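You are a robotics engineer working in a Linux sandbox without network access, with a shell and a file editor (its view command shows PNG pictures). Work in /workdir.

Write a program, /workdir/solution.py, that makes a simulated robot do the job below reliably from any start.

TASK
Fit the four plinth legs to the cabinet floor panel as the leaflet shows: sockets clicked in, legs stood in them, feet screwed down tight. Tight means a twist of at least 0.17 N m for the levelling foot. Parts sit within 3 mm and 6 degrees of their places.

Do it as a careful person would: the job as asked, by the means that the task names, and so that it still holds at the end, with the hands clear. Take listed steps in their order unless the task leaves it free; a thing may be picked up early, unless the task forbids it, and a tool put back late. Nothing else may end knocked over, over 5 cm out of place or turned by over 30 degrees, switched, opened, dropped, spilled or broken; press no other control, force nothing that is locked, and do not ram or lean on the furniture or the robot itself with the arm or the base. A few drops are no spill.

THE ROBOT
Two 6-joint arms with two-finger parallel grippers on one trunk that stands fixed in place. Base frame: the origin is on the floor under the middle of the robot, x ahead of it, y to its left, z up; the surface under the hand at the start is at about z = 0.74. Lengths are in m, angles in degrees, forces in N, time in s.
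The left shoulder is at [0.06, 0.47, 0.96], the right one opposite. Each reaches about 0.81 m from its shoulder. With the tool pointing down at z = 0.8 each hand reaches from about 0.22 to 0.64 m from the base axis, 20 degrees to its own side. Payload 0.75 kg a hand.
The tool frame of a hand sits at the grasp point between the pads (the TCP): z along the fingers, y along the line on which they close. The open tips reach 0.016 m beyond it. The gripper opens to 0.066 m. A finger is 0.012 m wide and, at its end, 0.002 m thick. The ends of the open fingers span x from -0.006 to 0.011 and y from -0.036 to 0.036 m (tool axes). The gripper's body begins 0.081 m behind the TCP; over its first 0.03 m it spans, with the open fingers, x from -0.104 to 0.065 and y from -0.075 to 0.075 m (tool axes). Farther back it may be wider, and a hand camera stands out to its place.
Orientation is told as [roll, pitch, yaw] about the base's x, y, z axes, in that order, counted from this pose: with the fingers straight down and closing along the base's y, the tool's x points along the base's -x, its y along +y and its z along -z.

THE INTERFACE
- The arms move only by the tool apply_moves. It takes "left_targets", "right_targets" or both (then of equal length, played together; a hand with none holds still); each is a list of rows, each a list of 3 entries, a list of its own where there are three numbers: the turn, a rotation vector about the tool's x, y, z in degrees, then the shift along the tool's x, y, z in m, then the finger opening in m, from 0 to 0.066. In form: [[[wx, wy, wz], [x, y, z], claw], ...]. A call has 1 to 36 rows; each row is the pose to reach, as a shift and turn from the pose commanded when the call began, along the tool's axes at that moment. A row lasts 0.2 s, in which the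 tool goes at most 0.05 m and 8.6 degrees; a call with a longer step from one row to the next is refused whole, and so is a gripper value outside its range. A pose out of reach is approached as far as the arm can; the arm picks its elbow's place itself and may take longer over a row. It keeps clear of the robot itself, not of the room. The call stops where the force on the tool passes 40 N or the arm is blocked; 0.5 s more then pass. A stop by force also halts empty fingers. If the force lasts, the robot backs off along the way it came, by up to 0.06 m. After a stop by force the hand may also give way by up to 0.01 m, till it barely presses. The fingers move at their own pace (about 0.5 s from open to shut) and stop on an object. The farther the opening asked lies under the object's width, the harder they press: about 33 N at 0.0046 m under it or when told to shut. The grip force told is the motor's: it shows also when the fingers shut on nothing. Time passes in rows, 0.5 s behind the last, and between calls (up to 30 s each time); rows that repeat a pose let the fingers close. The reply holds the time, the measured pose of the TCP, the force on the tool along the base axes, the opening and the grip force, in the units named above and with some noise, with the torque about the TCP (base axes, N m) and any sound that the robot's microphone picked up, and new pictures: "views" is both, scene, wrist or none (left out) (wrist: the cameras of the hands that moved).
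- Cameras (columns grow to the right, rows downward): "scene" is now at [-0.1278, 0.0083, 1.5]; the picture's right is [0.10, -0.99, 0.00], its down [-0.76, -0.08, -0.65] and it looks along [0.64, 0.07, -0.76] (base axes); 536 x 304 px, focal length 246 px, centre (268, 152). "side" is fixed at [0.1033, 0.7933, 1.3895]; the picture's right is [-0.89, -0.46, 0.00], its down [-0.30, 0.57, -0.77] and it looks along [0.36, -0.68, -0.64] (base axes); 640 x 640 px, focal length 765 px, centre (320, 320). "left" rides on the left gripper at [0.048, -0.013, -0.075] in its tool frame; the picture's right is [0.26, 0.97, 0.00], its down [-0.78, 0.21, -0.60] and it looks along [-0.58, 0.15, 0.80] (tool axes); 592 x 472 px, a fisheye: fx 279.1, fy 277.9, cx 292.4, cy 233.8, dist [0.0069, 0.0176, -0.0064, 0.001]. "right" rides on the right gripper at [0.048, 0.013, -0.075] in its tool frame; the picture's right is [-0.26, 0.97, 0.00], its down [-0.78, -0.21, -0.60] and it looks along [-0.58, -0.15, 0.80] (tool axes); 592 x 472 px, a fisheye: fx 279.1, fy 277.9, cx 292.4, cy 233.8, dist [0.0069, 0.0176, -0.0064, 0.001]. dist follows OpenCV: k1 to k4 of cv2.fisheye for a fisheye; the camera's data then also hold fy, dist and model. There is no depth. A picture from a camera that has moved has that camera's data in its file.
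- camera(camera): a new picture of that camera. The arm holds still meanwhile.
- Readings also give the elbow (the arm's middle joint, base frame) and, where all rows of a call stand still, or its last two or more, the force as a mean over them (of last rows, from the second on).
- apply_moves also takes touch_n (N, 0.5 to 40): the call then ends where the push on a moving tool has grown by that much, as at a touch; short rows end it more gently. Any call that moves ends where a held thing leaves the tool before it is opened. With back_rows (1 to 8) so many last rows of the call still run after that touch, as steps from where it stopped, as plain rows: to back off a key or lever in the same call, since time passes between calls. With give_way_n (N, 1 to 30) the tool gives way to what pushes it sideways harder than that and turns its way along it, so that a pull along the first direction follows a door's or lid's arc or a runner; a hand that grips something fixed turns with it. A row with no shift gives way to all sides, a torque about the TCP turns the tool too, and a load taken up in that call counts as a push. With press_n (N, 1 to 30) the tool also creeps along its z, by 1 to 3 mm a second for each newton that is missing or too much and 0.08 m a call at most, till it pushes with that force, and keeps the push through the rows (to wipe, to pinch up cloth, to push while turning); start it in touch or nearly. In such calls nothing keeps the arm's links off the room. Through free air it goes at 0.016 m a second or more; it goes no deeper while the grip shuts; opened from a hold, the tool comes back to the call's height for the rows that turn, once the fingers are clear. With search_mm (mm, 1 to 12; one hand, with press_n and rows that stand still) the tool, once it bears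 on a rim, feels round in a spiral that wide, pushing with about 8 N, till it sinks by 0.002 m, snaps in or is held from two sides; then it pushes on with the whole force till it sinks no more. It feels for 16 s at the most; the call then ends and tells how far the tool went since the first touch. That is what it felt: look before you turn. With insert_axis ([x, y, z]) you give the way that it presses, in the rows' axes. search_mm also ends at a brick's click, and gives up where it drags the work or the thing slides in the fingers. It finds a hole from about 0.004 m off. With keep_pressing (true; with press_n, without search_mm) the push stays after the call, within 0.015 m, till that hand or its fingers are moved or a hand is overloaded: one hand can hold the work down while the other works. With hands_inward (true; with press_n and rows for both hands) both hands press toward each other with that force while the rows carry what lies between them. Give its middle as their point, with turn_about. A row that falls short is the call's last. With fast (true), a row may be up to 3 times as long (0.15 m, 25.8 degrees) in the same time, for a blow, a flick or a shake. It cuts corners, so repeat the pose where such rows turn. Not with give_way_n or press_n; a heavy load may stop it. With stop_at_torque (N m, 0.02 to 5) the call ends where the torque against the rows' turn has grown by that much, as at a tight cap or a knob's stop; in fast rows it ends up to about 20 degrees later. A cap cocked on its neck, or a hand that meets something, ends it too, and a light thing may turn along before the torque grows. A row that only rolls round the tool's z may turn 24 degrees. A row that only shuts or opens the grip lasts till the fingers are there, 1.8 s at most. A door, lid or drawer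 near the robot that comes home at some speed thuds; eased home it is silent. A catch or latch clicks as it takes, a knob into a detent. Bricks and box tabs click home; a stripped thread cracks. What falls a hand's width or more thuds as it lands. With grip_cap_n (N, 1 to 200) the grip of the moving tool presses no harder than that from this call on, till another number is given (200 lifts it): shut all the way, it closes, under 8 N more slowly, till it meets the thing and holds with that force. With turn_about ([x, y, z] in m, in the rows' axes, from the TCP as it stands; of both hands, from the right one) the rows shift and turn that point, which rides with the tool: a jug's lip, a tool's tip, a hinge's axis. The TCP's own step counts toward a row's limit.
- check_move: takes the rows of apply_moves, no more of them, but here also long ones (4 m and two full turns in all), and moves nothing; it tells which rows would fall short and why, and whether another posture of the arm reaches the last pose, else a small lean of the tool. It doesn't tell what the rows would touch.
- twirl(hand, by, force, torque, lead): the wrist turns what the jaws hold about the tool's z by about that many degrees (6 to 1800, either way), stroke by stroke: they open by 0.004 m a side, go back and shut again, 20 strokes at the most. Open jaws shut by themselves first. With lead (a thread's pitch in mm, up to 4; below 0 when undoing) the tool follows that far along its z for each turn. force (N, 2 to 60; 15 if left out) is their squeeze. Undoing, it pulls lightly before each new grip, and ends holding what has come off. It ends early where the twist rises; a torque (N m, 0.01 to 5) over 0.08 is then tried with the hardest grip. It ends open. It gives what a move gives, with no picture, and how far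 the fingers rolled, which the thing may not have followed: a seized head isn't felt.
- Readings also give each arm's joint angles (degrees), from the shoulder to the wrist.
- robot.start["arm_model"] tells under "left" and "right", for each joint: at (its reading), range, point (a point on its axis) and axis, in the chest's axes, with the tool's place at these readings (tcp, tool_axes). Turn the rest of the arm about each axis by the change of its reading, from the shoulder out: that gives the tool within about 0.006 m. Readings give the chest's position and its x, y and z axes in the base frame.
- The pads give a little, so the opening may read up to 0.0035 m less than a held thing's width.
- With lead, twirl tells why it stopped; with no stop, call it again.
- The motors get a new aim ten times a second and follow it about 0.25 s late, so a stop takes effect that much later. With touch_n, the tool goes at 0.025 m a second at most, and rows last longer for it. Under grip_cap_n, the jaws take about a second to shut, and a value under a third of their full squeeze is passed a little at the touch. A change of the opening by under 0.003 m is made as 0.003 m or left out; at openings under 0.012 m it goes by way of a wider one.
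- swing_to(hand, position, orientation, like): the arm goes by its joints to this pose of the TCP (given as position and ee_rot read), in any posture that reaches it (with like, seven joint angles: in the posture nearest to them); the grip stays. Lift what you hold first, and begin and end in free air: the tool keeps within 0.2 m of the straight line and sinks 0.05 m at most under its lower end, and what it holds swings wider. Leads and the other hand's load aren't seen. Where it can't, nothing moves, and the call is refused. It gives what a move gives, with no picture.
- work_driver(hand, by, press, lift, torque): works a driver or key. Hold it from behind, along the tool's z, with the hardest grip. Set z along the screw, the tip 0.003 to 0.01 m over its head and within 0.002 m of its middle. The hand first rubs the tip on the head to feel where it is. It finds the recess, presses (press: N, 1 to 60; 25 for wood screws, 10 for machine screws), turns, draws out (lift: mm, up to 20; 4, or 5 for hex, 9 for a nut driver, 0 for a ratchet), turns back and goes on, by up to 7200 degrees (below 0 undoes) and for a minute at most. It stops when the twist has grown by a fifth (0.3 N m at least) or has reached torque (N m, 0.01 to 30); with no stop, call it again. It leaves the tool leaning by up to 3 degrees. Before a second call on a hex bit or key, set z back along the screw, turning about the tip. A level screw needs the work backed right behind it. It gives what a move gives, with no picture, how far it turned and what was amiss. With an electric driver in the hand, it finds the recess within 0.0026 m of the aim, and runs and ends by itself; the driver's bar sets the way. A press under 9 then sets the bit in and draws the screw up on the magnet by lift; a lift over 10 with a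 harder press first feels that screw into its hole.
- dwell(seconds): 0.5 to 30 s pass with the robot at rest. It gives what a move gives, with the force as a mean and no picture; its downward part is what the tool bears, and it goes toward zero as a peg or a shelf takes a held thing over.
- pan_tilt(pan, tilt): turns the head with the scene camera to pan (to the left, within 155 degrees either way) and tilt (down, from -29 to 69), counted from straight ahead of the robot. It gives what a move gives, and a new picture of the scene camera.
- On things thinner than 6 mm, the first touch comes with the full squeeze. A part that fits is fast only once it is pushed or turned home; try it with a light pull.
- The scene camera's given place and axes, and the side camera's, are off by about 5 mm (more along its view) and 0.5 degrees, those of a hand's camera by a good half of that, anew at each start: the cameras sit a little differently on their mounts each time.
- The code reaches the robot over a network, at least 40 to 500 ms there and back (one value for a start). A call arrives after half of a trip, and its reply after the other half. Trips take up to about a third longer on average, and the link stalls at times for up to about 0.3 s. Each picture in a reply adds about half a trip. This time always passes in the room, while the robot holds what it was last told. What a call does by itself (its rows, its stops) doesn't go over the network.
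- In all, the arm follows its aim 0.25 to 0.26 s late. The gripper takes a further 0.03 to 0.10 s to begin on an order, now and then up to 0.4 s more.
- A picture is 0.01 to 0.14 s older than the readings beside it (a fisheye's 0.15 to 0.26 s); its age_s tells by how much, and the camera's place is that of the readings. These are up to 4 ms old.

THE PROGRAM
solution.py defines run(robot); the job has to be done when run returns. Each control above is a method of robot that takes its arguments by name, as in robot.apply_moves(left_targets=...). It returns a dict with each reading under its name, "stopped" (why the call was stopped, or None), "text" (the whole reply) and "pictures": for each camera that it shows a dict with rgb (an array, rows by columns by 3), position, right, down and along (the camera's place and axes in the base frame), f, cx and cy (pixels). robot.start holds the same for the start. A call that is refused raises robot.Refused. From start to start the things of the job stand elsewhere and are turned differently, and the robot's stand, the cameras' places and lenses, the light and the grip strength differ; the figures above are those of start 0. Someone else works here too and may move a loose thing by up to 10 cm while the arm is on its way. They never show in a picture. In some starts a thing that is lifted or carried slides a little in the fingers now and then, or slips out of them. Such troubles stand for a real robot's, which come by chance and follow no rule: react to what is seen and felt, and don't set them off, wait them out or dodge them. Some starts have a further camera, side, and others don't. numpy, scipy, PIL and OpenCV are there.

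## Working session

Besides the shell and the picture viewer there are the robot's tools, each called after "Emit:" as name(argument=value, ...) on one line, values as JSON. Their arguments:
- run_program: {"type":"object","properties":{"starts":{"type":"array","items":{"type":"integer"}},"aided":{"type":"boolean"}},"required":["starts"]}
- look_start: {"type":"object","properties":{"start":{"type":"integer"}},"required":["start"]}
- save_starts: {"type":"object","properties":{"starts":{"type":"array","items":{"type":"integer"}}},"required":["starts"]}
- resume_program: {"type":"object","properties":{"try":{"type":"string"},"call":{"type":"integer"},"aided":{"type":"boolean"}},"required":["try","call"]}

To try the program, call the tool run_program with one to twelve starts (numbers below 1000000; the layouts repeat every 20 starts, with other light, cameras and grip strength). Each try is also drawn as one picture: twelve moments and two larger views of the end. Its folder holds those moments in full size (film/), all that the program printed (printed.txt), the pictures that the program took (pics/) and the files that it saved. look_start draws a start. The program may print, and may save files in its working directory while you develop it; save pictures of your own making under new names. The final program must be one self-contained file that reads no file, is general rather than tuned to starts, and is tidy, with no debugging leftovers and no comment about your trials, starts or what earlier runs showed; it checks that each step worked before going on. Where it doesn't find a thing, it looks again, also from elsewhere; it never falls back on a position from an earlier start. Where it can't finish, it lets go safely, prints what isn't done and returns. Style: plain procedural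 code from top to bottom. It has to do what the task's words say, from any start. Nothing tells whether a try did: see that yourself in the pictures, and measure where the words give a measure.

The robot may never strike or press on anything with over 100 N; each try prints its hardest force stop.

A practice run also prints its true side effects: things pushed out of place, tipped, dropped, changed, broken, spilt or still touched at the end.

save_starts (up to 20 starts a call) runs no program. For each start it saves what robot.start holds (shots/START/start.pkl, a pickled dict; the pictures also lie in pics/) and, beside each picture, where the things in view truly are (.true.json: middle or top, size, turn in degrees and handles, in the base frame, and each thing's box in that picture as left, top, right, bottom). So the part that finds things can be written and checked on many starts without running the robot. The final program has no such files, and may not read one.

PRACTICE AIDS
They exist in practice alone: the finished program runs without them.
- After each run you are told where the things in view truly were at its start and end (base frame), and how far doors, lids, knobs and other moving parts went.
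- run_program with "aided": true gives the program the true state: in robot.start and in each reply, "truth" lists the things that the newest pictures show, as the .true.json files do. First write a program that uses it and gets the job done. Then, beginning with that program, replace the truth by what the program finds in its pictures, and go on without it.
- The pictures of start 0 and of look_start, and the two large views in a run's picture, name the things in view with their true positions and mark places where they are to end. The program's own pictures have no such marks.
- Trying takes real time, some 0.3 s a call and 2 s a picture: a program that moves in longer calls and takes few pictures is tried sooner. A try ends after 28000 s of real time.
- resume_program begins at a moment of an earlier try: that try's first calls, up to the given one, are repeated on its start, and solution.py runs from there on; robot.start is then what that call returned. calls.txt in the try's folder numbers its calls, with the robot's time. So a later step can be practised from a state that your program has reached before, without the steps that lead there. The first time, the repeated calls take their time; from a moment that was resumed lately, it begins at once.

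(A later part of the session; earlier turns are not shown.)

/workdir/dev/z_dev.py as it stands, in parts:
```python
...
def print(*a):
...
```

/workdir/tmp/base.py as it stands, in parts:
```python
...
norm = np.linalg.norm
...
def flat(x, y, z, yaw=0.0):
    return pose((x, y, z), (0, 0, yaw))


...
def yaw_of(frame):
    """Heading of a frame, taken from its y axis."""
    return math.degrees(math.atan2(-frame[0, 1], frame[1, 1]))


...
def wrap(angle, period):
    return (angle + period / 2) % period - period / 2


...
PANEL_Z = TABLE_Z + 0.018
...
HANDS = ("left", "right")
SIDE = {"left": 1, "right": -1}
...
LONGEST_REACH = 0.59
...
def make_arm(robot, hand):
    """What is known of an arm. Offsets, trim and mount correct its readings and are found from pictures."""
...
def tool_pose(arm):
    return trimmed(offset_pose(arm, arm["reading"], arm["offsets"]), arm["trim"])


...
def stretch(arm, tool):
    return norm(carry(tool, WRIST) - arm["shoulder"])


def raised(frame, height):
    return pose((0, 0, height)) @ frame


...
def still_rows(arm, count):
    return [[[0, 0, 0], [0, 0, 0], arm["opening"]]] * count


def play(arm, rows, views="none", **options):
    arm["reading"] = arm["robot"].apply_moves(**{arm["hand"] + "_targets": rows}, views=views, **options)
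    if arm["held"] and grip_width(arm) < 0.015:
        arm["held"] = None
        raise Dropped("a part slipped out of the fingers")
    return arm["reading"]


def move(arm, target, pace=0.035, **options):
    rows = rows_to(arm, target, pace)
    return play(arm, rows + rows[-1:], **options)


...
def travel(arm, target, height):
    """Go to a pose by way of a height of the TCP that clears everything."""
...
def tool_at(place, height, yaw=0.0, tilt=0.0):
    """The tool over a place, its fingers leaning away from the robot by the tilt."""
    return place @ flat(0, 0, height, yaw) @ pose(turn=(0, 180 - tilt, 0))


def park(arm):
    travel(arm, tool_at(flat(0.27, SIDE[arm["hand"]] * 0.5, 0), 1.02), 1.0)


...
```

```bash
cd /workdir; for s in 30 32 35 31; do echo "=== $s"; tail -n 22 runs/033_start$s/trace.txt | cut -c1-230; done
```

```text
=== 30
  90 R  find rack <417.1 -310.2 yaw 3.4> 408 0.92 1 trim [0.2 0.1 0.8] 
  90 R  part socket <1.4 -0.5 0.0 yaw -0.2> 61 0.97 
  92 R  part socket <0.4 -0.2 0.0 yaw 0.1> 63 0.95 
  92 R take socket 1 (-1, -1) [0.0 -0.0 0.0]
  95 R  grasped [0.7 -1.2 -0.0] [0.0 -0.0 0.0] 35.80
 103 R  held socket [0.8 -0.1 -0.4] [-0.0 0.1 0.1] 41 1.00 1 35.80 
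 103 R  find panel <467.0 58.3 yaw -2.2> 145 1.00 1 trim [0.1 0.1 0.3] 
 106 R  held socket [0.0 -0.0 -0.0] [0.0 0.1 0.1] 41 1.00 1 35.80 
 106 R  find panel <466.0 57.8 yaw -2.1> 144 1.00 1 trim [0.0 0.2 0.7] 
 113 R   at <0.2 1.3 10.0 yaw 0.1 lean 0.1>
 114 R    move 8 [0.0 0.0 0.0] [7, [0.002, -0.001, 1.0]] -> [379.9 -92.8 791.6] [0.4 -0.1 -1.9] F [-2.9 -0.9 9.4] g 35.80 
 114 R   gap -0.96 <1.3 1.3 10.0 yaw -0.1 lean 0.3>
 115 R    move 10 [0.0 0.0 0.0] [10, [0.002, -0.001, 1.0], 4] -> [378.8 -93.9 781.8] [1.0 -0.5 -1.9] F [-0.7 0.6 0.3] g 35.80 the right tool went since the first touch: [-0.0008, -0.001, -0.0098] | heard: snap | stopped in row 10 
 115 R   gap -10.72 <0.4 0.4 0.3 yaw -0.1 lean 1.0>
 116 R    move 10 [0.0 0.0 0.0] [20, [0.002, -0.001, 1.0]] -> [379.1 -93.7 781.7] [1.1 -0.6 -1.9] F [-7.5 -10.2 20.8] g 35.80 
 117 R    move 10 [0.0 0.0 0.0] [26, [0.002, -0.001, 1.0]] -> [379.2 -93.6 781.6] [1.1 -0.6 -1.9] F [-10.2 -11.9 28.1] g 36.00 
 118 R    move 10 [0.0 0.0 0.0] [30, [0.002, -0.001, 1.0]] -> [379.2 -93.6 781.6] [1.1 -0.7 -1.9] F [-13.4 -14.8 31.3] g 36.00 
 119 R    move 10 [0.0 0.0 0.0] [5, [0.002, -0.001, 1.0]] -> [379.1 -93.7 781.6] [1.1 -0.6 -1.9] F [-4.4 -5.4 11.0] g 35.80 
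 124 R  find panel <467.1 58.3 yaw -2.2> 244 0.99 1 trim [0.0 0.0 0.0] 
 124 R  seated socket <0.4 -0.0 -0.9 yaw -0.2 lean 0.4> 60 0.95 
 124 -    truth leg socket [0.379, -0.096, 0.767] -92.00 0 [0.747, 0.786]
Not done: the socket is not home 124 1
=== 32
  50 L  find rack <497.3 349.5 yaw 9.4> 434 0.98 1 trim [-0.2 0.1 0.2] 
  50 L  part socket <2.0 0.8 0.0 yaw -0.2> 63 0.98 
  53 L  part socket <0.7 0.4 0.0 yaw 0.4> 62 0.97 
  53 L take socket -1 (-1, 1) [0.0 -0.0 0.0]
  56 L  grasped [0.6 -0.6 -0.0] [-0.1 0.2 0.2] 35.80
  64 L  held socket [0.4 0.2 -0.4] [0.4 -0.2 0.2] 43 1.00 1 35.80 
  64 L  find panel <463.7 8.6 yaw 4.1> 144 1.00 1 trim [0.0 0.1 -0.0] 
  67 L  held socket [0.0 -0.1 -0.0] [-0.1 0.0 -0.0] 42 1.00 1 35.80 
  67 L  find panel <463.8 7.5 yaw 4.1> 143 1.00 1 trim [-0.1 0.0 0.0] 
  74 L   at <2.0 -1.9 10.5 yaw -0.3 lean 0.5>
  75 L    move 8 [0.0 0.0 0.0] [7, [0.0, -0.002, 1.0]] -> [373.4 153.8 792.2] [-0.3 -0.7 4.1] F [-1.4 0.9 6.1] g 35.80 
  75 L   gap -0.48 <2.6 -2.7 10.5 yaw -0.3 lean 0.8>
  76 L    move 10 [0.0 0.0 0.0] [10, [0.0, -0.002, 1.0], 4] -> [371.3 156.8 781.0] [-1.1 -1.2 4.2] F [2.2 -0.2 4.7] g 35.80 the left tool went since the first touch: [-0.0022, 0.0028, -0.011] | heard: snap | stopped in row 10 (lef
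  76 L   gap -11.60 <1.0 0.2 -0.6 yaw -0.2 lean 1.7>
  77 L    move 10 [0.0 0.0 0.0] [20, [0.0, -0.002, 1.0]] -> [371.6 156.7 780.9] [-1.3 -1.4 4.1] F [-5.6 6.5 20.7] g 35.80 
  78 L    move 10 [0.0 0.0 0.0] [26, [0.0, -0.002, 1.0]] -> [371.7 156.7 780.8] [-1.3 -1.5 4.1] F [-9.9 8.5 24.2] g 35.80 
  79 L    move 10 [0.0 0.0 0.0] [30, [0.0, -0.002, 1.0]] -> [371.7 156.7 780.7] [-1.3 -1.5 4.1] F [-10.9 10.0 29.5] g 35.80 
  80 L    move 10 [0.0 0.0 0.0] [5, [0.0, -0.002, 1.0]] -> [371.5 156.7 780.9] [-1.3 -1.5 4.1] F [-4.5 3.6 10.6] g 35.80 
  85 L  find panel <463.6 8.1 yaw 4.0> 245 0.99 1 trim [0.0 0.1 0.0] 
  85 L  seated socket <0.4 0.0 -1.0 yaw -0.1 lean 0.4> 61 0.97 
  85 -    truth leg socket [0.377, 0.163, 0.767] -85.00 0 [0.747, 0.786]
Not done: the socket is not home 85 0
=== 35
  65 L  find panel <498.2 57.5 yaw 9.2> 144 1.00 1 trim [-0.0 0.1 -0.3] 
  72 L   at <1.1 -0.3 10.5 yaw 0.3 lean 0.2>
  73 L    move 8 [0.0 0.0 0.0] [7, [-0.012, 0.002, 1.0]] -> [393.2 197.0 789.3] [-0.2 0.6 8.9] F [-3.4 2.3 5.2] g 35.90 
  73 L   gap -2.20 <0.8 -0.4 8.8 yaw 0.3 lean 0.1>
  74 L    move 10 [0.0 0.0 0.0] [10, [-0.012, 0.002, 1.0], 4] -> [393.2 197.3 781.2] [-0.0 0.9 9.2] F [-0.8 1.7 4.7] g 35.90 the left tool went since the first touch: [-0.0003, 0.0002, -0.0081] | stopped in row 10 (left hand): it 
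  74 L   gap -10.34 <0.7 -0.1 0.7 yaw 0.6 lean 0.3>
  75 L    move 10 [0.0 0.0 0.0] [20, [-0.012, 0.002, 1.0]] -> [393.4 197.2 780.8] [-0.1 0.8 9.0] F [-6.4 6.0 18.6] g 35.90 
  76 L    move 10 [0.0 0.0 0.0] [26, [-0.012, 0.002, 1.0]] -> [393.5 197.4 780.7] [-0.2 0.7 8.9] F [-11.1 9.6 25.8] g 35.90 
  77 L    move 10 [0.0 0.0 0.0] [30, [-0.012, 0.002, 1.0]] -> [393.4 197.8 779.8] [-0.1 0.8 9.0] F [-12.7 11.3 30.1] g 35.90 heard: snap
  78 L    move 10 [0.0 0.0 0.0] [5, [-0.012, 0.002, 1.0]] -> [393.1 197.8 780.1] [-0.1 0.8 9.0] F [-4.3 3.4 12.5] g 35.90 
  83 L  find panel <498.0 57.5 yaw 9.0> 245 1.00 1 trim [-0.0 0.1 -0.0] 
  83 L  seated socket <0.2 0.0 -0.8 yaw 0.4 lean 0.5> 64 0.98 
  83 -    truth leg socket [0.397, 0.191, 0.767] -81.00 0 [0.747, 0.786]
  89 R  search rack <479.0 -330.0 yaw -7.5> 0.92 1.00
  89 R  find rack <477.3 -331.3 yaw -7.0> 462 0.94 1 trim [-0.0 0.2 0.5] 
  92 R  find rack <477.7 -331.1 yaw -7.1> 412 0.93 1 trim [0.2 0.2 -0.2] 
  92 R  part socket <1.6 -0.8 0.0 yaw -0.0> 64 0.98 
  94 R  part socket <0.8 -0.3 0.0 yaw -0.3> 63 0.95 
  94 R take socket 1 (-1, -1) [0.0 -0.0 0.0]
  97 R  grasped [-0.5 1.4 0.5] [-0.1 0.1 -0.4] 35.90
  99 R    move 2 [-2.9 0.8 -23.1]  -> [397.3 -284.6 816.1] [-0.6 0.6 -7.7] F [0.4 0.3 -0.9] g 0.00 stopped in row 2 (right hand): the held thing left the tool
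Not done: a part slipped out of the fingers 99 1
=== 31
  96 R  grasped [-2.5 0.5 -0.0] [-0.1 0.3 -0.3] 35.80
 103 R  held socket [-1.5 -0.1 -0.7] [0.0 -0.8 -0.0] 41 1.00 1 35.80 
 103 R  find panel <521.3 58.5 yaw -5.9> 141 1.00 1 trim [-0.1 0.1 -0.1] 
 107 R  held socket [0.0 0.0 -0.0] [-0.0 -0.0 -0.0] 41 1.00 1 35.80 
 107 R  find panel <520.7 58.1 yaw -5.8> 142 1.00 1 trim [0.0 0.2 0.1] 
 114 R   at <1.6 1.0 11.1 yaw 0.0 lean 0.2>
 115 R    move 8 [0.0 0.0 0.0] [7, [-0.009, 0.001, 1.0]] -> [426.1 -87.0 791.7] [0.3 0.3 -6.2] F [-2.8 -2.8 9.3] g 35.80 
 115 R   gap -0.61 <1.9 1.2 10.4 yaw 0.0 lean 0.4>
 116 R    move 10 [0.0 0.0 0.0] [10, [-0.009, 0.001, 1.0], 4] -> [424.9 -88.2 781.5] [0.8 0.8 -6.2] F [-0.8 -0.3 -2.2] g 35.80 the right tool went since the first touch: [-0.0011, -0.0012, -0.0103] | heard: snap | stopped in row 1
 116 R   gap -10.79 <0.5 -0.0 0.2 yaw -0.0 lean 0.9>
 117 R    move 10 [0.0 0.0 0.0] [20, [-0.009, 0.001, 1.0]] -> [425.4 -88.0 781.2] [0.8 0.7 -6.2] F [-11.1 -9.7 17.7] g 35.80 
 118 R    move 10 [0.0 0.0 0.0] [26, [-0.009, 0.001, 1.0]] -> [426.2 -87.6 780.3] [0.9 0.6 -6.2] F [-12.8 -14.9 25.7] g 36.00 
 119 R    move 10 [0.0 0.0 0.0] [30, [-0.009, 0.001, 1.0]] -> [414.2 -79.3 779.7] [0.5 1.2 -3.0] F [-3.9 0.3 0.4] g 38.60 stopped in row 10 (right hand): the force on the tool passed its limit at 44 N (the readings are from after 
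 120 R    move 10 [0.0 0.0 0.0] [5, [-0.009, 0.001, 1.0]] -> [414.3 -79.1 779.7] [0.4 1.1 -3.1] F [-7.2 -2.9 5.5] g 38.40 
 125 R  find panel <501.4 71.9 yaw -2.5> 79 0.32 2 trim [-0.1 0.3 0.7] FAILED
 129 R  find panel <501.8 71.8 yaw -2.2> 95 0.27 2 trim [-0.2 -0.1 1.2] FAILED
 129 R  search panel <472.7 88.1 yaw 8.6> 0.52 0.64
 129 R  find panel <472.3 86.9 yaw 8.1> 297 1.00 1 trim [-0.0 -0.1 -0.6] 
 130 R  find panel <472.4 87.1 yaw 8.1> 298 1.00 1 trim [0.0 -0.1 -0.8] 
 130 R  seated socket <0.9 -0.0 -2.7 yaw -0.1 lean 0.5> 64 0.97 
 130 -    truth leg socket [0.42, -0.079, 0.767] -81.00 0 [0.747, 0.786]
Not done: the socket is not home 130 1
```

```bash
cd /workdir; for s in 22 24 27 29; do echo "=== $s"; tail -n 14 runs/033_start$s/trace.txt | cut -c1-250; done; cat tmp/probe.py
```

```text
=== 22
 667 L  find panel <428.1 40.3 yaw -1.3> 134 0.71 2 trim [-0.1 -0.1 -1.1] 
 672 L  held foot [0.0 -0.0 0.0] [-0.0 -0.1 0.1] 42 0.86 1 50.40 
 672 L  find panel <427.2 39.8 yaw -1.4> 131 0.70 2 trim [-0.2 -0.2 -0.6] 
 678 L   at <0.5 -1.5 21.2 yaw -0.2 lean 0.2>
 679 L    move 8 [0.0 0.0 0.0] [7, [-0.008, 0.004, 1.0]] -> [349.6 195.5 880.8] [-0.7 0.4 14.3] F [0.5 -0.6 -0.1] g 50.40 
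 679 L   gap -25.45 <-0.6 -1.4 -3.4 yaw -0.3 lean 0.3>
 687 L  find panel <424.7 35.9 yaw -1.3> 118 0.67 2 trim [-0.6 0.3 -0.5] 
 687 L  seated foot <-0.2 -0.4 -1.1 yaw -0.2 lean 1.8> 0 0.00 FAILED
 687 -    truth levelling foot [0.338, 0.187, 0.783] -69.00 0 [0.764, 0.801]
 691 L  find panel <427.0 39.3 yaw -1.3> 339 0.69 2 trim [-0.2 -0.1 -1.7] 
 692 L  find panel <427.2 38.7 yaw -1.3> 344 0.70 2 trim [-0.3 -0.1 -2.0] 
 692 L  seated foot <-0.0 0.2 0.2 yaw 0.7 lean 0.8> 7 0.10 FAILED
 692 -    truth levelling foot [0.338, 0.187, 0.783] -69.00 0 [0.764, 0.801]
Not done: the foot is not home 692 10
=== 24
 566 R   gap -11.86 <4.1 1.3 10.1 yaw -0.0 lean 1.1>
 574 R   twirl <486.0 -123.4 856.0 yaw 24.4 lean 0.2> 0.97 [-0.0 2.2 42.1] fingers rolled: 140.0 | strokes: 2
 581 R   twirl <485.7 -123.4 854.8 yaw 35.2 lean 0.2> 1.00 [1.0 -0.0 30.7] fingers rolled: 140.0 | strokes: 2
 589 R   twirl <486.2 -123.3 853.8 yaw 46.4 lean 0.2> 0.97 [1.1 0.6 36.6] fingers rolled: 140.0 | strokes: 2
 595 R   twirl <485.9 -123.4 852.5 yaw 57.2 lean 0.2> 0.97 [-0.5 2.0 32.2] fingers rolled: 140.0 | strokes: 2
 603 R   twirl <486.0 -123.5 851.5 yaw 68.7 lean 0.2> 1.00 [0.6 0.6 38.0] heard: thud, thud, thud, thud | fingers rolled: 60.0 | strokes: 2 | stopped: the grip shut on nothing
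 610 R  find panel <428.4 36.1 yaw 1.5> 33 0.12 2 trim [0.3 -0.0 -2.1] FAILED
 613 R  find panel <407.2 45.5 yaw -4.5> 11 0.06 2 trim [0.1 -0.6 0.7] FAILED
 613 R  search panel <415.8 159.6 yaw 3.9> 0.13 0.21
 613 R  find panel <416.6 147.2 yaw 5.4> 96 0.84 2 trim [-0.7 -0.6 -5.4] 
 614 R  find panel <417.3 145.7 yaw 5.4> 95 0.85 2 trim [-0.9 -0.7 -6.0] 
 614 R  seated foot <0.0 -0.3 -2.6 yaw -0.2 lean 1.4> 14 0.88 
 614 -    truth levelling foot [0.514, -0.003, 0.874] -2.00 4 [0.854, 0.895]
Not done: the foot is not home 614 9
=== 27
 587 R   twirl <507.2 -161.8 854.8 yaw 9.6 lean 0.2> 1.00 [-0.1 1.4 34.9] fingers rolled: 140.0 | strokes: 2
 594 R   twirl <507.4 -161.8 853.5 yaw 20.4 lean 0.2> 0.98 [0.9 0.7 32.4] fingers rolled: 140.0 | strokes: 2
 602 R   twirl <507.0 -161.9 852.3 yaw 31.0 lean 0.2> 1.00 [0.5 1.4 37.0] fingers rolled: 140.0 | strokes: 2
 610 R   twirl <507.0 -161.9 850.9 yaw 41.7 lean 0.2> 1.00 [1.8 1.3 32.4] fingers rolled: 140.0 | strokes: 2
 618 R   twirl <507.2 -161.8 850.0 yaw 52.1 lean 0.1> 1.00 [1.3 -0.3 38.6] fingers rolled: 140.0 | strokes: 2
 626 R   twirl <507.0 -161.7 848.7 yaw 64.7 lean 0.2> 1.00 [-1.0 1.1 31.7] fingers rolled: 140.0 | strokes: 2
 632 R   twirl <507.1 -161.7 847.7 yaw 75.7 lean 0.2> 0.97 [-4.6 -0.6 28.8] fingers rolled: 101.0 | strokes: 3 | stopped: the twist at the wrist rose to the torque asked for
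 638 R   twirl <503.7 -163.6 846.8 yaw 85.5 lean 0.1> 1.00 [-4.5 15.1 50.3] the right forearm leant on something, up to 8 N | heard: thud, thud, thud, thud | fingers rolled: 34.0 | strokes: 2 | stopped: it turns too hard, or the strokes slip, at abou
 647 R  find panel <427.9 8.3 yaw -7.6> 46 0.30 2 trim [0.1 -0.4 -2.5] FAILED
 651 R  find panel <422.2 9.1 yaw -9.2> 281 0.88 2 trim [0.0 -0.2 0.1] 
 652 R  find panel <421.8 9.1 yaw -9.2> 282 0.89 2 trim [0.0 -0.1 0.1] 
 652 R  seated foot <0.0 -0.0 -0.9 yaw 4.9 lean 0.2> 65 0.93 
 652 -    truth levelling foot [0.472, -0.149, 0.865] -97.00 0 [0.846, 0.883]
Not done: the foot is not home 652 9
=== 29
 573 R  find rack <483.3 -97.5 yaw 19.1> 42 0.34 2 trim [-0.3 0.3 2.4] FAILED
 573 R  part foot <0.0 0.0 0.0 yaw 0.0> 0 0.00 FAILED
 573 R take foot 1 (1, -1) [-0.0 -0.0 -15.0]
 577 R  search rack <548.6 -205.0 yaw -2.9> 0.34 0.75
 577 R  find rack <554.4 -205.2 yaw -1.7> 22 0.20 2 trim [-0.1 0.5 3.7] FAILED
 580 R  search rack <479.6 -103.0 yaw 17.1> 0.36 0.73
 580 R  find rack <482.1 -102.6 yaw 16.9> 53 0.50 2 trim [-0.2 0.4 3.2] FAILED
 583 R  search rack <491.6 -175.0 yaw -2.9> 0.33 0.74
 583 R  find rack <493.4 -179.3 yaw -3.8> 60 0.53 2 trim [-0.5 0.3 3.8] 
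 587 R  find rack <494.4 -183.8 yaw -4.2> 55 0.39 2 trim [-0.8 0.4 6.1] FAILED
 587 R  part foot <1.4 -3.2 0.0 yaw -8.5> 49 0.70 FAILED
 590 R  part foot <0.0 0.4 0.0 yaw 0.3> 42 0.60 FAILED
 590 R take foot 1 (1, -1) [0.0 -0.0 15.0]
Not done: no foot could be taken from the rack 590 9

def run(robot):
    t=[x for x in robot.start["truth"] if "panel" in x["name"]][0]
    lf=[x["yaw"] for x in robot.start["truth"] if "leaflet" in x["name"]]
    panel=flat(*t["centre"][:2],PANEL_Z,wrap(t["yaw"]+90,180))
    arms=[make_arm(robot,h) for h in HANDS]
    for a in arms: park(a)
    res=[]
    for arm in arms:
        h=arm["hand"]
        arm["opening"]=0.0
        spot=tool_at(panel@flat(-0.075,SIDE[h]*0.125,0),0.04)
        travel(arm,spot,0.96)
        play(arm,still_rows(arm,14),press_n=5)
        play(arm,still_rows(arm,10),press_n=5)
        ev=[]; fs=[]
        for i in range(24):
            d=-0.011 if i%2==0 else 0.011
            p0=np.array(arm["reading"][h+"_position"])
            r=play(arm,[[[0,0,0],[0.001*math.sin(k/36*2*math.pi*(1+i%3)),0,d*k/36],0.0] for k in range(1,37)])
            fs.append(r[h+"_force"][2])
            if r["stopped"] or r.get("heard") or norm(np.array(r[h+"_position"])-p0)>0.006:
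                ev.append((i,(r["stopped"] or "")[:80],r.get("heard"))); break
        res.append((h,ev,fs[:2],fs[-2:]))
        park(arm)
    print("yaw",round(yaw_of(panel)),lf,res)
```

```bash
cd /workdir; python3 dev/ev.py 033 2>&1 | grep -v "^ *[0-9]* [LR]  " | cut -c1-200 | head -90; ls runs/033_start22
```

```text
== 033_start21 ['Done: four legs are fitted.']
     moved panel 143-144 t=272.4 [-15.  -8.] 0.0
     moved panel 144-145 t=274.1 [-11.  -7.] 0.0
     moved panel 145-146 t=275.7 [-10.  -7.] 1.0
     moved panel 146-147 t=277.3 [-10.  -7.] -1.0
     moved panel 147-148 t=278.9 [-11.  -7.] 0.0
     moved panel 148-149 t=280.5 [-11.  -7.] 0.0
     moved panel 149-150 t=282.2 [-12.  -7.] 0.0
     moved panel 150-151 t=283.8 [-11.  -6.] 0.0
     moved panel 799-800 t=1808.1 [28.  5.] -1.0
     moved panel 800-801 t=1810.1 [23.  7.] 0.0
     moved panel 801-802 t=1811.7 [8. 3.] 0.0
     moved panel 802-803 t=1813.6 [12.  4.] 0.0
     moved panel 803-804 t=1815.4 [13.  4.] 0.0
     moved panel 804-805 t=1817.0 [11.  3.] 0.0
     moved panel 805-806 t=1818.7 [10.  3.] -1.0
== 033_start22 ['Not done: the foot is not home 692 10']
     moved panel 150-151 t=225.3 [-17.  -3.] 0.0
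     moved panel 151-152 t=226.6 [-14.  -5.] 0.0
     moved panel 152-153 t=227.9 [-11.  -3.] -1.0
     moved panel 153-154 t=229.2 [-12.  -4.] 0.0
     moved panel 154-155 t=230.6 [-12.  -3.] 0.0
     moved panel 155-156 t=231.9 [-12.  -3.] 0.0
     moved panel 156-157 t=233.2 [-13.  -5.] 0.0
     heard 632 thud, thud, thud, thud
== 033_start24 ['Not done: the foot is not home 614 9']
     moved panel 160-161 t=228.6 [-14.  -1.] 0.0
     moved panel 161-162 t=229.8 [-11.  -2.] 0.0
     moved panel 162-163 t=231.0 [-8. -2.] 0.0
     moved panel 163-164 t=232.2 [-10.  -2.] 0.0
     moved panel 164-165 t=233.4 [-7. -1.] 0.0
     moved panel 602-603 t=979.0 [ -6. 116.] 10.0
     heard 603 thud, thud, thud, thud
== 033_start26 ['Done: four legs are fitted.']
     moved panel 154-155 t=242.8 [-14.  -2.] 0.0
     moved panel 155-156 t=244.2 [-8. -1.] 0.0
     moved panel 156-157 t=245.5 [-12.  -2.] -1.0
     moved panel 828-829 t=1673.4 [11. -4.] 0.0
     moved panel 829-830 t=1675.1 [18. -1.] 0.0
     moved panel 830-831 t=1676.7 [13.  0.] -1.0
== 033_start27 ['Not done: the foot is not home 652 9']
     moved panel 155-156 t=240.6 [-16.  -4.] 0.0
     moved panel 156-157 t=241.9 [-11.  -3.] 0.0
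     moved panel 157-158 t=243.2 [-11.  -2.] 0.0
     moved panel 158-159 t=244.5 [-11.  -4.] -1.0
     moved panel 159-160 t=245.8 [-12.  -5.] 0.0
     moved panel 160-161 t=247.3 [-13.  -3.] 0.0
     moved panel 161-162 t=248.7 [-11.  -3.] 0.0
     moved panel 162-163 t=250.0 [-12.  -2.] 0.0
     moved panel 637-638 t=1137.9 [-8. 16.] -6.0
     heard 638 thud, thud, thud, thud
== 033_start28 ['Done: four legs are fitted.']
     moved panel 150-151 t=223.4 [-14.  -1.] 0.0
     moved panel 151-152 t=224.7 [-11.  -1.] 0.0
     moved panel 152-153 t=225.9 [-9. -1.] 0.0
     moved panel 153-154 t=227.2 [-10.  -3.] -1.0
     moved panel 797-798 t=1514.3 [ 9. -3.] 0.0
     moved panel 798-799 t=1516.0 [16. -4.] 0.0
     moved panel 799-800 t=1517.8 [18.  1.] -1.0
== 033_start29 ['Not done: no foot could be taken from the rack 590 9']
     moved panel 144-145 t=213.8 [-14.  -7.] -1.0
     moved panel 145-146 t=215.0 [-10.  -7.] 0.0
     moved panel 146-147 t=216.2 [-11.  -7.] 0.0
     moved panel 147-148 t=217.5 [-8. -5.] 0.0
== 033_start30 ['Not done: the socket is not home 124 1']
== 033_start31 ['Not done: the socket is not home 130 1']
     moved panel 118-119 t=167.2 [-48.  28.] 14.0
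== 033_start32 ['Not done: the socket is not home 85 0']
== 033_start34 ['Done: four legs are fitted.']
     moved panel 152-153 t=212.0 [-16.  -2.] -1.0
     moved panel 153-154 t=213.2 [-10.  -2.] -2.0
     moved panel 154-155 t=214.6 [-9.  0.] -1.0
     moved panel 155-156 t=216.2 [-11.   0.] -2.0
     moved panel 156-157 t=217.5 [-10.  -1.] -2.0
     moved panel 157-158 t=219.1 [-11.  -2.] -2.0
     moved panel 158-159 t=220.5 [-11.  -1.] -1.0
     moved panel 820-821 t=1484.8 [11. -5.] 2.0
     moved panel 821-822 t=1486.6 [22. -1.] 0.0
     moved panel 822-823 t=1488.2 [23.  1.] 1.0
     moved panel 823-824 t=1489.4 [12. -1.] 0.0
     moved panel 824-825 t=1490.8 [12. -1.] 1.0
     moved panel 825-826 t=1492.2 [14. -2.] 1.0
== 033_start35 ['Not done: a part slipped out of the fingers 99 1']
calls.txt
film
film.png
log.pkl
pics
printed.txt
solution.py
trace.txt
```

```bash
cd /workdir; grep -n "^ 6[0-3][0-9] " runs/033_start22/trace.txt | cut -c1-250; python3 - <<'E'
import pickle,numpy as np
for run,c in (('22',632),('24',603),('27',638),('31',119)):
    L=pickle.load(open(f'/workdir/runs/033_start{run}/log.pkl','rb'))
    print('=====',run)
    for i in range(c-2,c+1):
        n,k,r=L[i]
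        print(i,n,{a:b for a,b in k.items() if 'targets' not in a})
        if i==c: print(r['text'][:1500])
        for t in r.get('truth') or []:
            if 'panel' in t['name']: print('   ',t)
E
```

```text
249: 603 R   twirl <485.6 -128.9 853.2 yaw 20.6 lean 0.3> 1.00 [-0.9 0.8 33.5] fingers rolled: 140.0 | strokes: 2
250: 608 R   twirl <485.2 -129.0 852.2 yaw 30.8 lean 0.1> 0.97 [0.3 0.8 33.0] fingers rolled: 140.0 | strokes: 2
251: 614 R   twirl <485.4 -129.1 851.3 yaw 40.8 lean 0.1> 0.97 [-0.8 1.2 34.3] fingers rolled: 140.0 | strokes: 2
252: 620 R   twirl <485.3 -128.9 849.9 yaw 53.7 lean 0.2> 1.00 [-0.3 -0.0 33.1] fingers rolled: 140.0 | strokes: 2
253: 626 R   twirl <485.0 -128.8 848.8 yaw 65.0 lean 0.1> 0.97 [0.2 0.2 33.0] fingers rolled: 140.0 | strokes: 2
254: 632 R   twirl <485.3 -128.9 847.5 yaw 75.7 lean 0.1> 0.97 [-2.5 1.7 30.9] heard: thud, thud, thud, thud | fingers rolled: 97.0 | strokes: 4 | stopped: the twist at the wrist rose to the torque asked for
255: 638 R   twirl <492.2 -124.5 846.6 yaw 86.3 lean 0.2> 0.93 [1.8 0.7 34.6] fingers rolled: 13.0 | strokes: 2 | stopped: the twist at the wrist rose to the torque asked for
===== 22
630 apply_moves {'views': 'none'}
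    {'name': 'cabinet floor panel', 'centre': [0.406, 0.025, 0.749], 'size': [0.42, 0.265, 0.018], 'yaw': -93.0, 'tilt': 0, 'foot_top_z': [0.74, 0.758]}
631 apply_moves {'views': 'none'}
    {'name': 'cabinet floor panel', 'centre': [0.406, 0.025, 0.749], 'size': [0.42, 0.265, 0.018], 'yaw': -93.0, 'tilt': 0, 'foot_top_z': [0.74, 0.758]}
632 twirl {'hand': 'right', 'by': 140, 'lead': 3, 'torque': 0.33}
time: 1092.6
left_position: [0.2646, 0.4819, 1.0206]
left_ee_rot: [-5.3, 0.6, 0.3]
left_force: [0.8, -0.1, -0.1]
left_mean force: [-0.05, 0.12, -0.07]
left_moment: [-0.01, 0.0, 0.0]
left_grip_width: 0.0651
left_gripper_force: 0.1
left_joint angles: [-8.4, -28.2, 0.0, 124.5, 5.2, 85.0, -8.6]
left_elbow: [-0.028, 0.4571, 1.2529]
right_position: [0.4801, -0.1377, 0.8769]
right_ee_rot: [-3.0, -0.5, -43.7]
right_force: [0.0, -0.1, -0.1]
right_mean force: [-0.45, -0.32, -0.39]
right_moment: [0.02, 0.02, 0.01]
right_grip_width: 0.0651
right_gripper_force: 0.1
right_joint angles: [38.7, 44.1, 0.0, 57.0, -0.9, 81.9, 82.5]
right_elbow: [0.2559, -0.3129, 1.134]
chest position: [-0.0001, 0.0001, 0.9599]
chest axes: [[1.0, 0.0, 0.0], [0.0, 1.0, 0.0], [0.0, 0.0, 1.0]]
head pan, tilt: [0.1, 50.0]
heard: thud, thud, thud, thud
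fingers rolled: 97.0
strokes: 4
stopped: the twist at the wrist rose to the torque asked for
    {'name': 'cabinet floor panel', 'centre': [0.412, 0.028, 0.749], 'size': [0.42, 0.265, 0.018], 'yaw': -92.0, 'tilt': 0, 'foot_top_z': [0.74, 0.758]}
===== 24
601 apply_moves {'views': 'none'}
    {'name': 'cabinet floor panel', 'centre': [0.424, 0.036, 0.749], 'size': [0.42, 0.265, 0.018], 'yaw': -95.0, 'tilt': 0, 'foot_top_z': [0.74, 0.758]}
602 apply_moves {'views': 'none'}
    {'name': 'cabinet floor panel', 'centre': [0.424, 0.036, 0.749], 'size': [0.42, 0.265, 0.018], 'yaw': -95.0, 'tilt': 0, 'foot_top_z': [0.74, 0.758]}
603 twirl {'hand': 'right', 'by': 140, 'lead': 3, 'torque': 0.33}
time: 979.0
left_position: [0.263, 0.5185, 1.0184]
left_ee_rot: [5.1, 1.2, 0.6]
left_force: [0.8, 0.0, -0.6]
left_mean force: [0.02, -0.08, -0.13]
left_moment: [0.0, 0.0, -0.02]
left_grip_width: 0.0648
left_gripper_force: 0.1
left_joint angles: [-8.5, -28.0, 0.0, 124.8, -5.2, 83.8, -7.4]
left_elbow: [-0.027, 0.457, 1.2531]
right_position: [0.4916, -0.1224, 0.8886]
right_ee_rot: [0.7, -1.7, -6.1]
right_force: [-0.6, 0.8, 1.2]
right_mean force: [-0.72, -0.35, 0.39]
right_moment: [0.02, -0.03, -0.03]
right_grip_width: 0.0
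right_gripper_force: 25.0
right_joint angles: [39.1, 44.1, 0.0, 54.6, -0.7, 79.6, 45.3]
right_elbow: [0.255, -0.3111, 1.134]
chest position: [0.0, -0.0001, 0.96]
chest axes: [[1.0, 0.0, 0.0], [0.0, 1.0, 0.0], [0.0, 0.0, 1.0]]
head pan, tilt: [0.1, 50.0]
heard: thud, thud, thud, thud
fingers rolled: 60.0
strokes: 2
stopped: the grip shut on nothing
    {'name': 'cabinet floor panel', 'centre': [0.418, 0.152, 0.766], 'size': [0.42, 0.265, 0.018], 'yaw': -85.0, 'tilt': 4, 'foot_top_z': [0.74, 0.792]}
===== 27
636 apply_moves {'views': 'none'}
    {'name': 'cabinet floor panel', 'centre': [0.421, 0.001, 0.749], 'size': [0.42, 0.265, 0.018], 'yaw': -92.0, 'tilt': 0, 'foot_top_z': [0.74, 0.758]}
637 apply_moves {'views': 'none'}
    {'name': 'cabinet floor panel', 'centre': [0.421, 0.001, 0.749], 'size': [0.42, 0.265, 0.018], 'yaw': -92.0, 'tilt': 0, 'foot_top_z': [0.74, 0.758]}
638 twirl {'hand': 'right', 'by': 140, 'lead': 3, 'torque': 0.33}
time: 1137.9
left_position: [0.2699, 0.4918, 1.0203]
left_ee_rot: [-2.5, 0.3, 0.3]
left_force: [0.0, -0.6, -0.7]
left_mean force: [0.13, -0.05, -0.04]
left_moment: [0.0, 0.0, -0.01]
left_grip_width: 0.0638
left_gripper_force: 0.0
left_joint angles: [-8.2, -27.3, 0.0, 123.8, 2.5, 84.3, -8.3]
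left_elbow: [-0.0242, 0.458, 1.254]
right_position: [0.4927, -0.1433, 0.8978]
right_ee_rot: [2.6, -0.7, 20.2]
right_force: [0.3, 0.9, 1.2]
right_mean force: [1.57, 0.79, 0.31]
right_moment: [0.0, 0.04, -0.03]
right_grip_width: 0.0659
right_gripper_force: 0.0
right_joint angles: [36.2, 40.9, 0.0, 58.7, 2.4, 79.0, 15.6]
right_elbow: [0.2549, -0.327, 1.1481]
the right forearm leant on something, up to 8 N
chest position: [-0.0001, -0.0, 0.96]
chest axes: [[1.0, 0.0, 0.0], [0.0, 1.0, 0.0], [0.0, 0.0, 1.0]]
head pan, tilt: [-0.1, 50.0]
heard: thud, thud, thud, thud
fingers rolled: 34.0
strokes: 2
stopped: it turns too hard, or the strokes slip, at about 0.19 N m
    {'name': 'cabinet floor panel', 'centre': [0.413, 0.017, 0.749], 'size': [0.42, 0.265, 0.018], 'yaw': -98.0, 'tilt': 0, 'foot_top_z': [0.74, 0.758]}
===== 31
117 apply_moves {'views': 'none', 'press_n': 20, 'insert_axis': [-0.009, 0.001, 1.0]}
    {'name': 'cabinet floor panel', 'centre': [0.526, 0.059, 0.749], 'size': [0.42, 0.265, 0.018], 'yaw': -95.0, 'tilt': 0, 'foot_top_z': [0.74, 0.758]}
118 apply_moves {'views': 'none', 'press_n': 26, 'insert_axis': [-0.009, 0.001, 1.0]}
    {'name': 'cabinet floor panel', 'centre': [0.526, 0.059, 0.749], 'size': [0.42, 0.265, 0.018], 'yaw': -95.0, 'tilt': 0, 'foot_top_z': [0.74, 0.758]}
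119 apply_moves {'views': 'none', 'press_n': 30, 'insert_axis': [-0.009, 0.001, 1.0]}
time: 167.2
left_position: [0.2732, 0.4868, 1.0215]
left_ee_rot: [-4.2, -1.3, 1.4]
left_force: [-1.2, 0.4, -0.1]
left_mean force: [-0.22, 0.05, 0.18]
left_moment: [0.01, -0.02, 0.02]
left_grip_width: 0.066
left_gripper_force: 0.2
left_joint angles: [-8.6, -27.8, 0.0, 124.1, 4.3, 83.1, -7.7]
left_elbow: [-0.027, 0.4571, 1.2531]
right_position: [0.4194, -0.077, 0.7778]
right_ee_rot: [1.1, -0.1, -5.2]
right_force: [-3.9, 0.3, 0.4]
right_mean force: [-13.17, -14.19, 28.08]
right_moment: [-0.36, -0.08, 0.26]
right_grip_width: 0.0386
right_gripper_force: 25.9
right_joint angles: [47.4, 48.1, 0.0, 69.3, 0.7, 61.6, 52.2]
right_elbow: [0.2378, -0.276, 1.1162]
right joints allow a turn about the tool's z of: [120.0, -230.0]
chest position: [0.0002, 0.0001, 0.9602]
chest axes: [[1.0, 0.0, 0.0], [0.0, 1.0, -0.0001], [0.0, 0.0001, 1.0]]
head pan, tilt: [-0.1, 50.0]
stops so far: 1, the hardest at 44 N
stopped in row 10 (right hand): the force on the tool passed its limit at 44 N (the readings are from after the stop); the commanded pose is now the measured one
    {'name': 'cabinet floor panel', 'centre': [0.478, 0.087, 0.749], 'size': [0.42, 0.265, 0.018], 'yaw': -81.0, 'tilt': 0, 'foot_top_z': [0.74, 0.758]}
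```

```bash
cd /workdir; python3 - <<'E'
import json,glob
for s in range(20):
    f=glob.glob(f'shots/{s}/pics/*scene*.true.json')[0]
    T=json.load(open(f))
    T=T if isinstance(T,list) else T.get('things',T)
    out=[]
    for t in T:
        if any(k in t['name'] for k in ('panel','rack','leaflet')): out.append(f"{t['name'][-7:]} {t.get('centre') or t.get('middle')} {t['yaw'] if 'yaw' in t else t.get('turn')}")
    print(s,' | '.join(out))
print(set(t['name'] for t in T))
E
for r in runs/0*_start13; do echo $r $(head -c 300 $r/printed.txt | tr '\n' ' '); done | cut -c1-260; grep -h "" runs/031_*/printed.txt | cut -c1-200
```

```text
0 r panel [0.529, 0.057, 0.749] -81.0 | ts rack [0.465, 0.421, 0.754] -107.0 | ts rack [0.468, -0.308, 0.754] -77.0
1 r panel [0.505, 0.046, 0.749] -81.0 | ts rack [0.502, 0.417, 0.754] -113.0
2 r panel [0.506, 0.053, 0.749] -92.0 | ts rack [0.553, 0.407, 0.754] -82.0
3 r panel [0.463, 0.045, 0.749] -94.0 | ts rack [0.478, 0.413, 0.754] -78.0 | ts rack [0.51, -0.333, 0.754] -83.0
4 r panel [0.481, 0.043, 0.749] -95.0 | ts rack [0.564, 0.376, 0.754] -90.0 | ts rack [0.478, -0.318, 0.754] -92.0
5 r panel [0.5, 0.036, 0.749] -96.0 | ts rack [0.444, 0.433, 0.754] -113.0 | ts rack [0.431, -0.324, 0.754] -94.0
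6 r panel [0.468, 0.055, 0.749] -101.0 | ts rack [0.577, 0.427, 0.754] -83.0 | ts rack [0.415, -0.327, 0.754] -88.0
7 r panel [0.53, 0.029, 0.749] -92.0 | ts rack [0.577, 0.421, 0.754] -104.0
8 r panel [0.48, 0.042, 0.749] -98.0 | ts rack [0.463, 0.408, 0.754] -109.0 | ts rack [0.554, -0.328, 0.754] -91.0
9 r panel [0.472, 0.041, 0.749] -89.0 | ts rack [0.528, 0.397, 0.754] -85.0 | ts rack [0.412, -0.325, 0.754] -94.0
10 r panel [0.467, 0.057, 0.749] -92.0 | ts rack [0.559, 0.403, 0.754] -80.0 | ts rack [0.416, -0.313, 0.754] -87.0
11 r panel [0.526, 0.059, 0.749] -95.0 | ts rack [0.461, 0.393, 0.754] -86.0 | ts rack [0.524, -0.309, 0.754] -90.0
12 r panel [0.471, 0.016, 0.749] -85.0 | ts rack [0.5, 0.358, 0.754] -80.0 | ts rack [0.491, -0.346, 0.754] -65.0
13 r panel [0.542, 0.037, 0.749] -93.0 | ts rack [0.47, 0.389, 0.754] -105.0 | ts rack [0.514, -0.308, 0.754] -78.0
14 r panel [0.507, 0.057, 0.749] -82.0 | ts rack [0.471, 0.42, 0.754] -91.0 | ts rack [0.475, -0.289, 0.754] -95.0
15 r panel [0.501, 0.049, 0.749] -82.0 | ts rack [0.498, 0.414, 0.754] -92.0 | ts rack [0.477, -0.335, 0.754] -97.0
16 r panel [0.534, 0.072, 0.749] -88.0 | ts rack [0.453, 0.41, 0.754] -83.0 | ts rack [0.525, -0.317, 0.754] -68.0
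17 r panel [0.532, 0.059, 0.749] -93.0 | ts rack [0.507, 0.395, 0.754] -86.0
18 r panel [0.479, 0.067, 0.749] -89.0 | ts rack [0.435, 0.421, 0.754] -107.0
19 r panel [0.478, 0.042, 0.749] -92.0 | ts rack [0.429, 0.428, 0.754] -103.0
{'levelling foot', 'cabinet floor panel', 'parts rack', 'leg socket', 'plinth leg'}
runs/006_start13
runs/010_start13 3 - survey panel <544.0 40.0 758.0 yaw -3.5 lean 0.0> 0.69 3 - survey rack <464.0 388.0 768.0 yaw -15.0 lean 0.0> 0.77 3 - survey rack <512.0 -304.0 768.0 yaw 11.2 lean 0.0> 0.76 5 L mount [2.2 3.7 -2.7] [0.1 0.1 -0.3] 0.96 5 L cal 0.43 272 1.
runs/011_start13 STUCK not in
runs/012_start13 Not done: the foot is not home 674 11
runs/013_start13 1105.4 [0.3463, 0.1909, 0.8961] [0.9, -0.4, -1.9] 0.0499 None None cabinet floor panel [0.419, 0.028, 0.749] -93.0 0 plinth leg [0.345, 0.188, 0.816] -93.0 0 plinth leg [0.509, 0.178, 0.816] -92.0 0 leg socket [0.509, 0.178, 0.767] -93.0 0 lev
runs/014_start13 4 1 1121.3 [0.3459, 0.1867, 0.8968] [0.0, -0.3, -0.8] 0.039 thud stopped in row 6 (left hand): the force on the tool passed its limit at 43 N (the readings are from after the stop); the commanded pose is now the measured one ['7:[346.7, 190.8,
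runs/015_start13 press7 no event [346.9, 190.6, 895.8] [-1.0, 0.5, 8.0] [0.11, 0.06, 0.02] [1.3, -0.2, 6.9] 0.0499 hold no event [346.9, 190.5, 895.7] [0.0, 0.9, 7.9] [0.09, 0.07, -0.02] [1.3, -0.2, 6.9] 0.0499 press1 no event [346.1, 190.6, 895.8] [-0.8, 0.1,
runs/016_start13 5 2 1126.7 thud, thud None 8 [346.7, 190.7, 896.0] [-2.1, 0.7, 7.6] [0.14, 0.03, -0.01] [1.4, -0.1, 7.0] 0.0499 2 [346.3, 190.9, 896.0] [-0.2, -1.1, 2.0] [-0.06, -0.03, -0.01] [1.5, 0.0, 7.0] 0.0499 8 [346.6, 190.7, 896.0] [-1.3, 0.3, 6.7] [0.
runs/017_start13 no event ['2 [508.4, 179.6, 892.5] [-1.1, 0.5, 1.4] [-0.17, -0.1, 0.01] [1.5, -0.3, 6.7] 0.0499', '8 [509.2, 179.4, 892.6] [-1.8, 1.5, 7.8] [0.06, 0.01, -0.03] [1.4, -0.6, 6.7] 0.0499']
runs/020_start13 28 1162.3 thud, thud stopped in row 7 (left hand): the held thing left the tool; the commanded pose is now the measured one s8 [347.7, 189.8, 893.2] [-0.4, 0.6, 9.4] [0.02, 0.05, 0.02] [0.9, -0.3, 7.2] 0.0506 s2 [346.6, 190.3, 892.8] [0.4, -0.
runs/021_start13 29 1146.2 thud, thud, thud None open [347.7, 193.0, 893.2] [-0.6, 0.6, -0.1] [0.03, 0.0, -0.03] [1.9, 0.1, 7.1] 0.0659 up [346.9, 193.5, 893.1] [-0.7, 1.1, -0.1] [-0.04, 0.01, -0.01] [2.2, 0.3, 7.1] 0.0659 up [345.6, 194.8, 893.3] [-1.1, 1.6, 
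runs/022_start13 p [348.5, 188.9, 908.0] [0.5, 1.0, 6.6] [0.01, 0.01, -0.02] [1.2, -0.2, 7.2] 0.0 11 1125.7 None stopped in row 4 (left hand): the force on the tool passed its limit at 118 N (the readings are from after the stop); the commanded pose is now the
runs/023_start13 4 1110.8 None stopped in row 10 (left hand): the force on the tool passed its limit at 51 N (the readings are from after the stop); the commanded pose is now the measured one open [346.7, 190.8, 892.5] [0.0, 1.3, 0.7] [-0.03, -0.04, -0.01] [1.
runs/024_start13 None None [-1.2, 0.9, -133.0] 5 1121.3 thud, thud stopped in row 7 (left hand): the force on the tool passed its limit at 65 N (the readings are from after the stop); the commanded pose is now the measured one p8 [347.4, 190.3, 891.8] [-3.1, 0
runs/025_start13 drag [356.0, 189.7, 896.4] [-11.1, 5.7, 8.7] [0.22, 0.1, -0.02] [2.2, 1.3, 5.7] 0.0499 rest [356.2, 189.8, 896.4] [-8.6, 2.8, 9.2] [0.27, 0.18, -0.06] [2.2, 1.3, 5.7] 0.0499 no event p8 [359.3, 191.2, 896.0] [-7.6, 2.8, 8.1] [0.14, 0.11, -0.01
runs/026_start13 drag [362.4, 190.1, 896.4] [-11.4, 5.3, 9.1] [0.24, 0.11, -0.05] [2.2, 1.3, 5.7] 0.0499 rest [363.0, 192.3, 896.0] [-1.1, -0.8, 7.8] [0.06, 0.13, -0.08] [1.3, 0.3, 6.4] 0.0499 59 1225.9 None stopped in row 4 (left hand): the force on the tool 
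runs/027_start13 4 thud, thud, thud, thud 140 [0.3491, 0.1893, 0.8916] [0.3, 0.2, 0.0] 0.0643 None 140 [0.3488, 0.1913, 0.8891] [-1.3, 0.6, -0.3] 0.0646 None 140 [0.3483, 0.1897, 0.8883] [0.8, 0.0, -0.1] 0.0 the grip shut on nothing
runs/028_start13 1 1.5 541.0 thud, thud stopped in row 9 (left hand): the force on the tool passed its limit at 52 N (the readings are from after the stop); the commanded pose is now the measured one 1.0 [350.4, 189.4, 847.5] [-0.9, -0.3, 2.3] [0.11, 0.1, 0.0]
runs/029_start13 27 1.0 234.8 None stopped in row 9 (left hand): the force on the tool passed its limit at 123 N (the readings are from after the stop); the commanded pose is now the measured one 2.0 [468.6, 198.2, 779.6] [-0.6, 1.5, 2.6] [0.28, 0.01, 0.04] [0
runs/030_start13 yaw -3 [] [('left', [], [-0.6, 4.0], [-0.3, 6.5]), ('right', [(7, '', None)], [1.5, 8.0], [0.6, 0.3])]
yaw 9 [] [('left', [], [-0.6, 7.8], [-0.8, 4.9]), ('right', [], [-0.9, 5.4], [-0.7, 6.3])]
yaw 9 [] [('left', [], [-0.6, 7.2], [-0.4, 5.6]), ('right', [], [-0.2, 6.0], [-0.6, 6.6])]
yaw -2 [] [('left', [], [0.0, 6.6], [-0.1, 8.2]), ('right', [], [0.4, 7.0], [-1.1, 7.0])]
yaw -4 [] [('left', [], [-0.8, 8.4], [-0.8, 5.7]), ('right', [], [-0.5, 6.3], [-0.3, 5.4])]
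yaw -3 [] [('left', [], [-1.0, 4.9], [-0.5, 4.3]), ('right', [(6, 'stopped in row 26 (right hand): the force on the tool passed its limit at 47 N (', None)], [-0.3, 7.9], [6.0, 0.2])]
yaw -5 [] [('left', [], [-1.1, 7.0], [-0.4, 7.7]), ('right', [], [-0.3, 7.3], [-0.9, 7.5])]
yaw -11 [] [('left', [], [-1.4, 8.5], [-0.5, 6.3]), ('right', [], [-1.5, 7.9], [-0.4, 5.0])]
yaw -2 [] [('left', [], [-1.0, 7.1], [1.0, 5.3]), ('right', [], [-0.3, 8.9], [0.0, 7.3])]
yaw -8 [] [('left', [], [-0.8, 7.5], [-0.2, 5.4]), ('right', [], [-0.2, 5.5], [-0.4, 6.4])]
yaw 1 [] [('left', [], [-0.6, 7.1], [-1.0, 4.8]), ('right', [], [0.2, 7.5], [-0.5, 7.7])]
```

```bash
cd /workdir; cat > tmp/probe2.py <<'E'

def panel_of(r):
    t=[x for x in r["truth"] if "panel" in x["name"]][0]
    return flat(*t["centre"][:2],PANEL_Z,wrap(t["yaw"]+90,180)), t["tilt"]

def run(robot):
    rng=np.random.default_rng(1)
    arms=[make_arm(robot,h) for h in HANDS]
    for a in arms: park(a)
    panel,_=panel_of(robot.start)
    y0=round(yaw_of(panel)); out=[]; n=0; rec=[]
    for arm in arms[::-1]:
        h=arm["hand"]; arm["opening"]=0.0
        for k in range(24):
            panel,tilt=panel_of(arm["reading"])
            sx,sy=rng.uniform(-0.105,0.06),SIDE[h]*rng.uniform(0.0,0.18)
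            spot=tool_at(panel@flat(sx,sy,0),0.035)
            if overreach(arm,spot)>0 or spot[0,3]<0.27: continue
            if tilt>1 or abs(panel[1,3])>0.15: break
            travel(arm,spot,0.80)
            play(arm,still_rows(arm,14),press_n=5)
            play(arm,still_rows(arm,6),press_n=5)
            ev=0
            for i in range(6):
                d=-0.011 if i%2==0 else 0.011
                p0=np.array(arm["reading"][h+"_position"])
                r=play(arm,[[[0,0,0],[0.001*math.sin(k/36*2*math.pi*(1+i%3)),0,d*k/36],0.0] for k in range(1,37)])
                n+=1
                now,_=panel_of(r)
                if r["stopped"] or r.get("heard") or norm(now[:2,3]-panel[:2,3])>0.004:
                    ev=1
                    out.append(f"n{n} yaw{yaw_of(panel):.0f} ({sx*1e3:.0f},{sy*1e3:.0f}) i{i} {(r['stopped'] or '')[11:17]}"); break
            rec.append((panel[0,3],panel[1,3],yaw_of(panel),sx,sy,i+1,ev))
            move(arm,raised(tool_pose(arm),0.03))
        park(arm)
    np.save("rec.npy",np.array(rec))
    print("yaw",y0,"passes",n,out)
E
cat tmp/base.py tmp/probe2.py > solution.py; grep -c "def overreach" solution.py
```

```text
0
```

```bash
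cd /workdir; cat >> tmp/base.py <<'E'


def overreach(arm, tool):
    return max(0.0, stretch(arm, tool) - LONGEST_REACH)
E
cat tmp/base.py tmp/probe2.py > solution.py; python3 -c "import solution"
```

```text
(no output)
```

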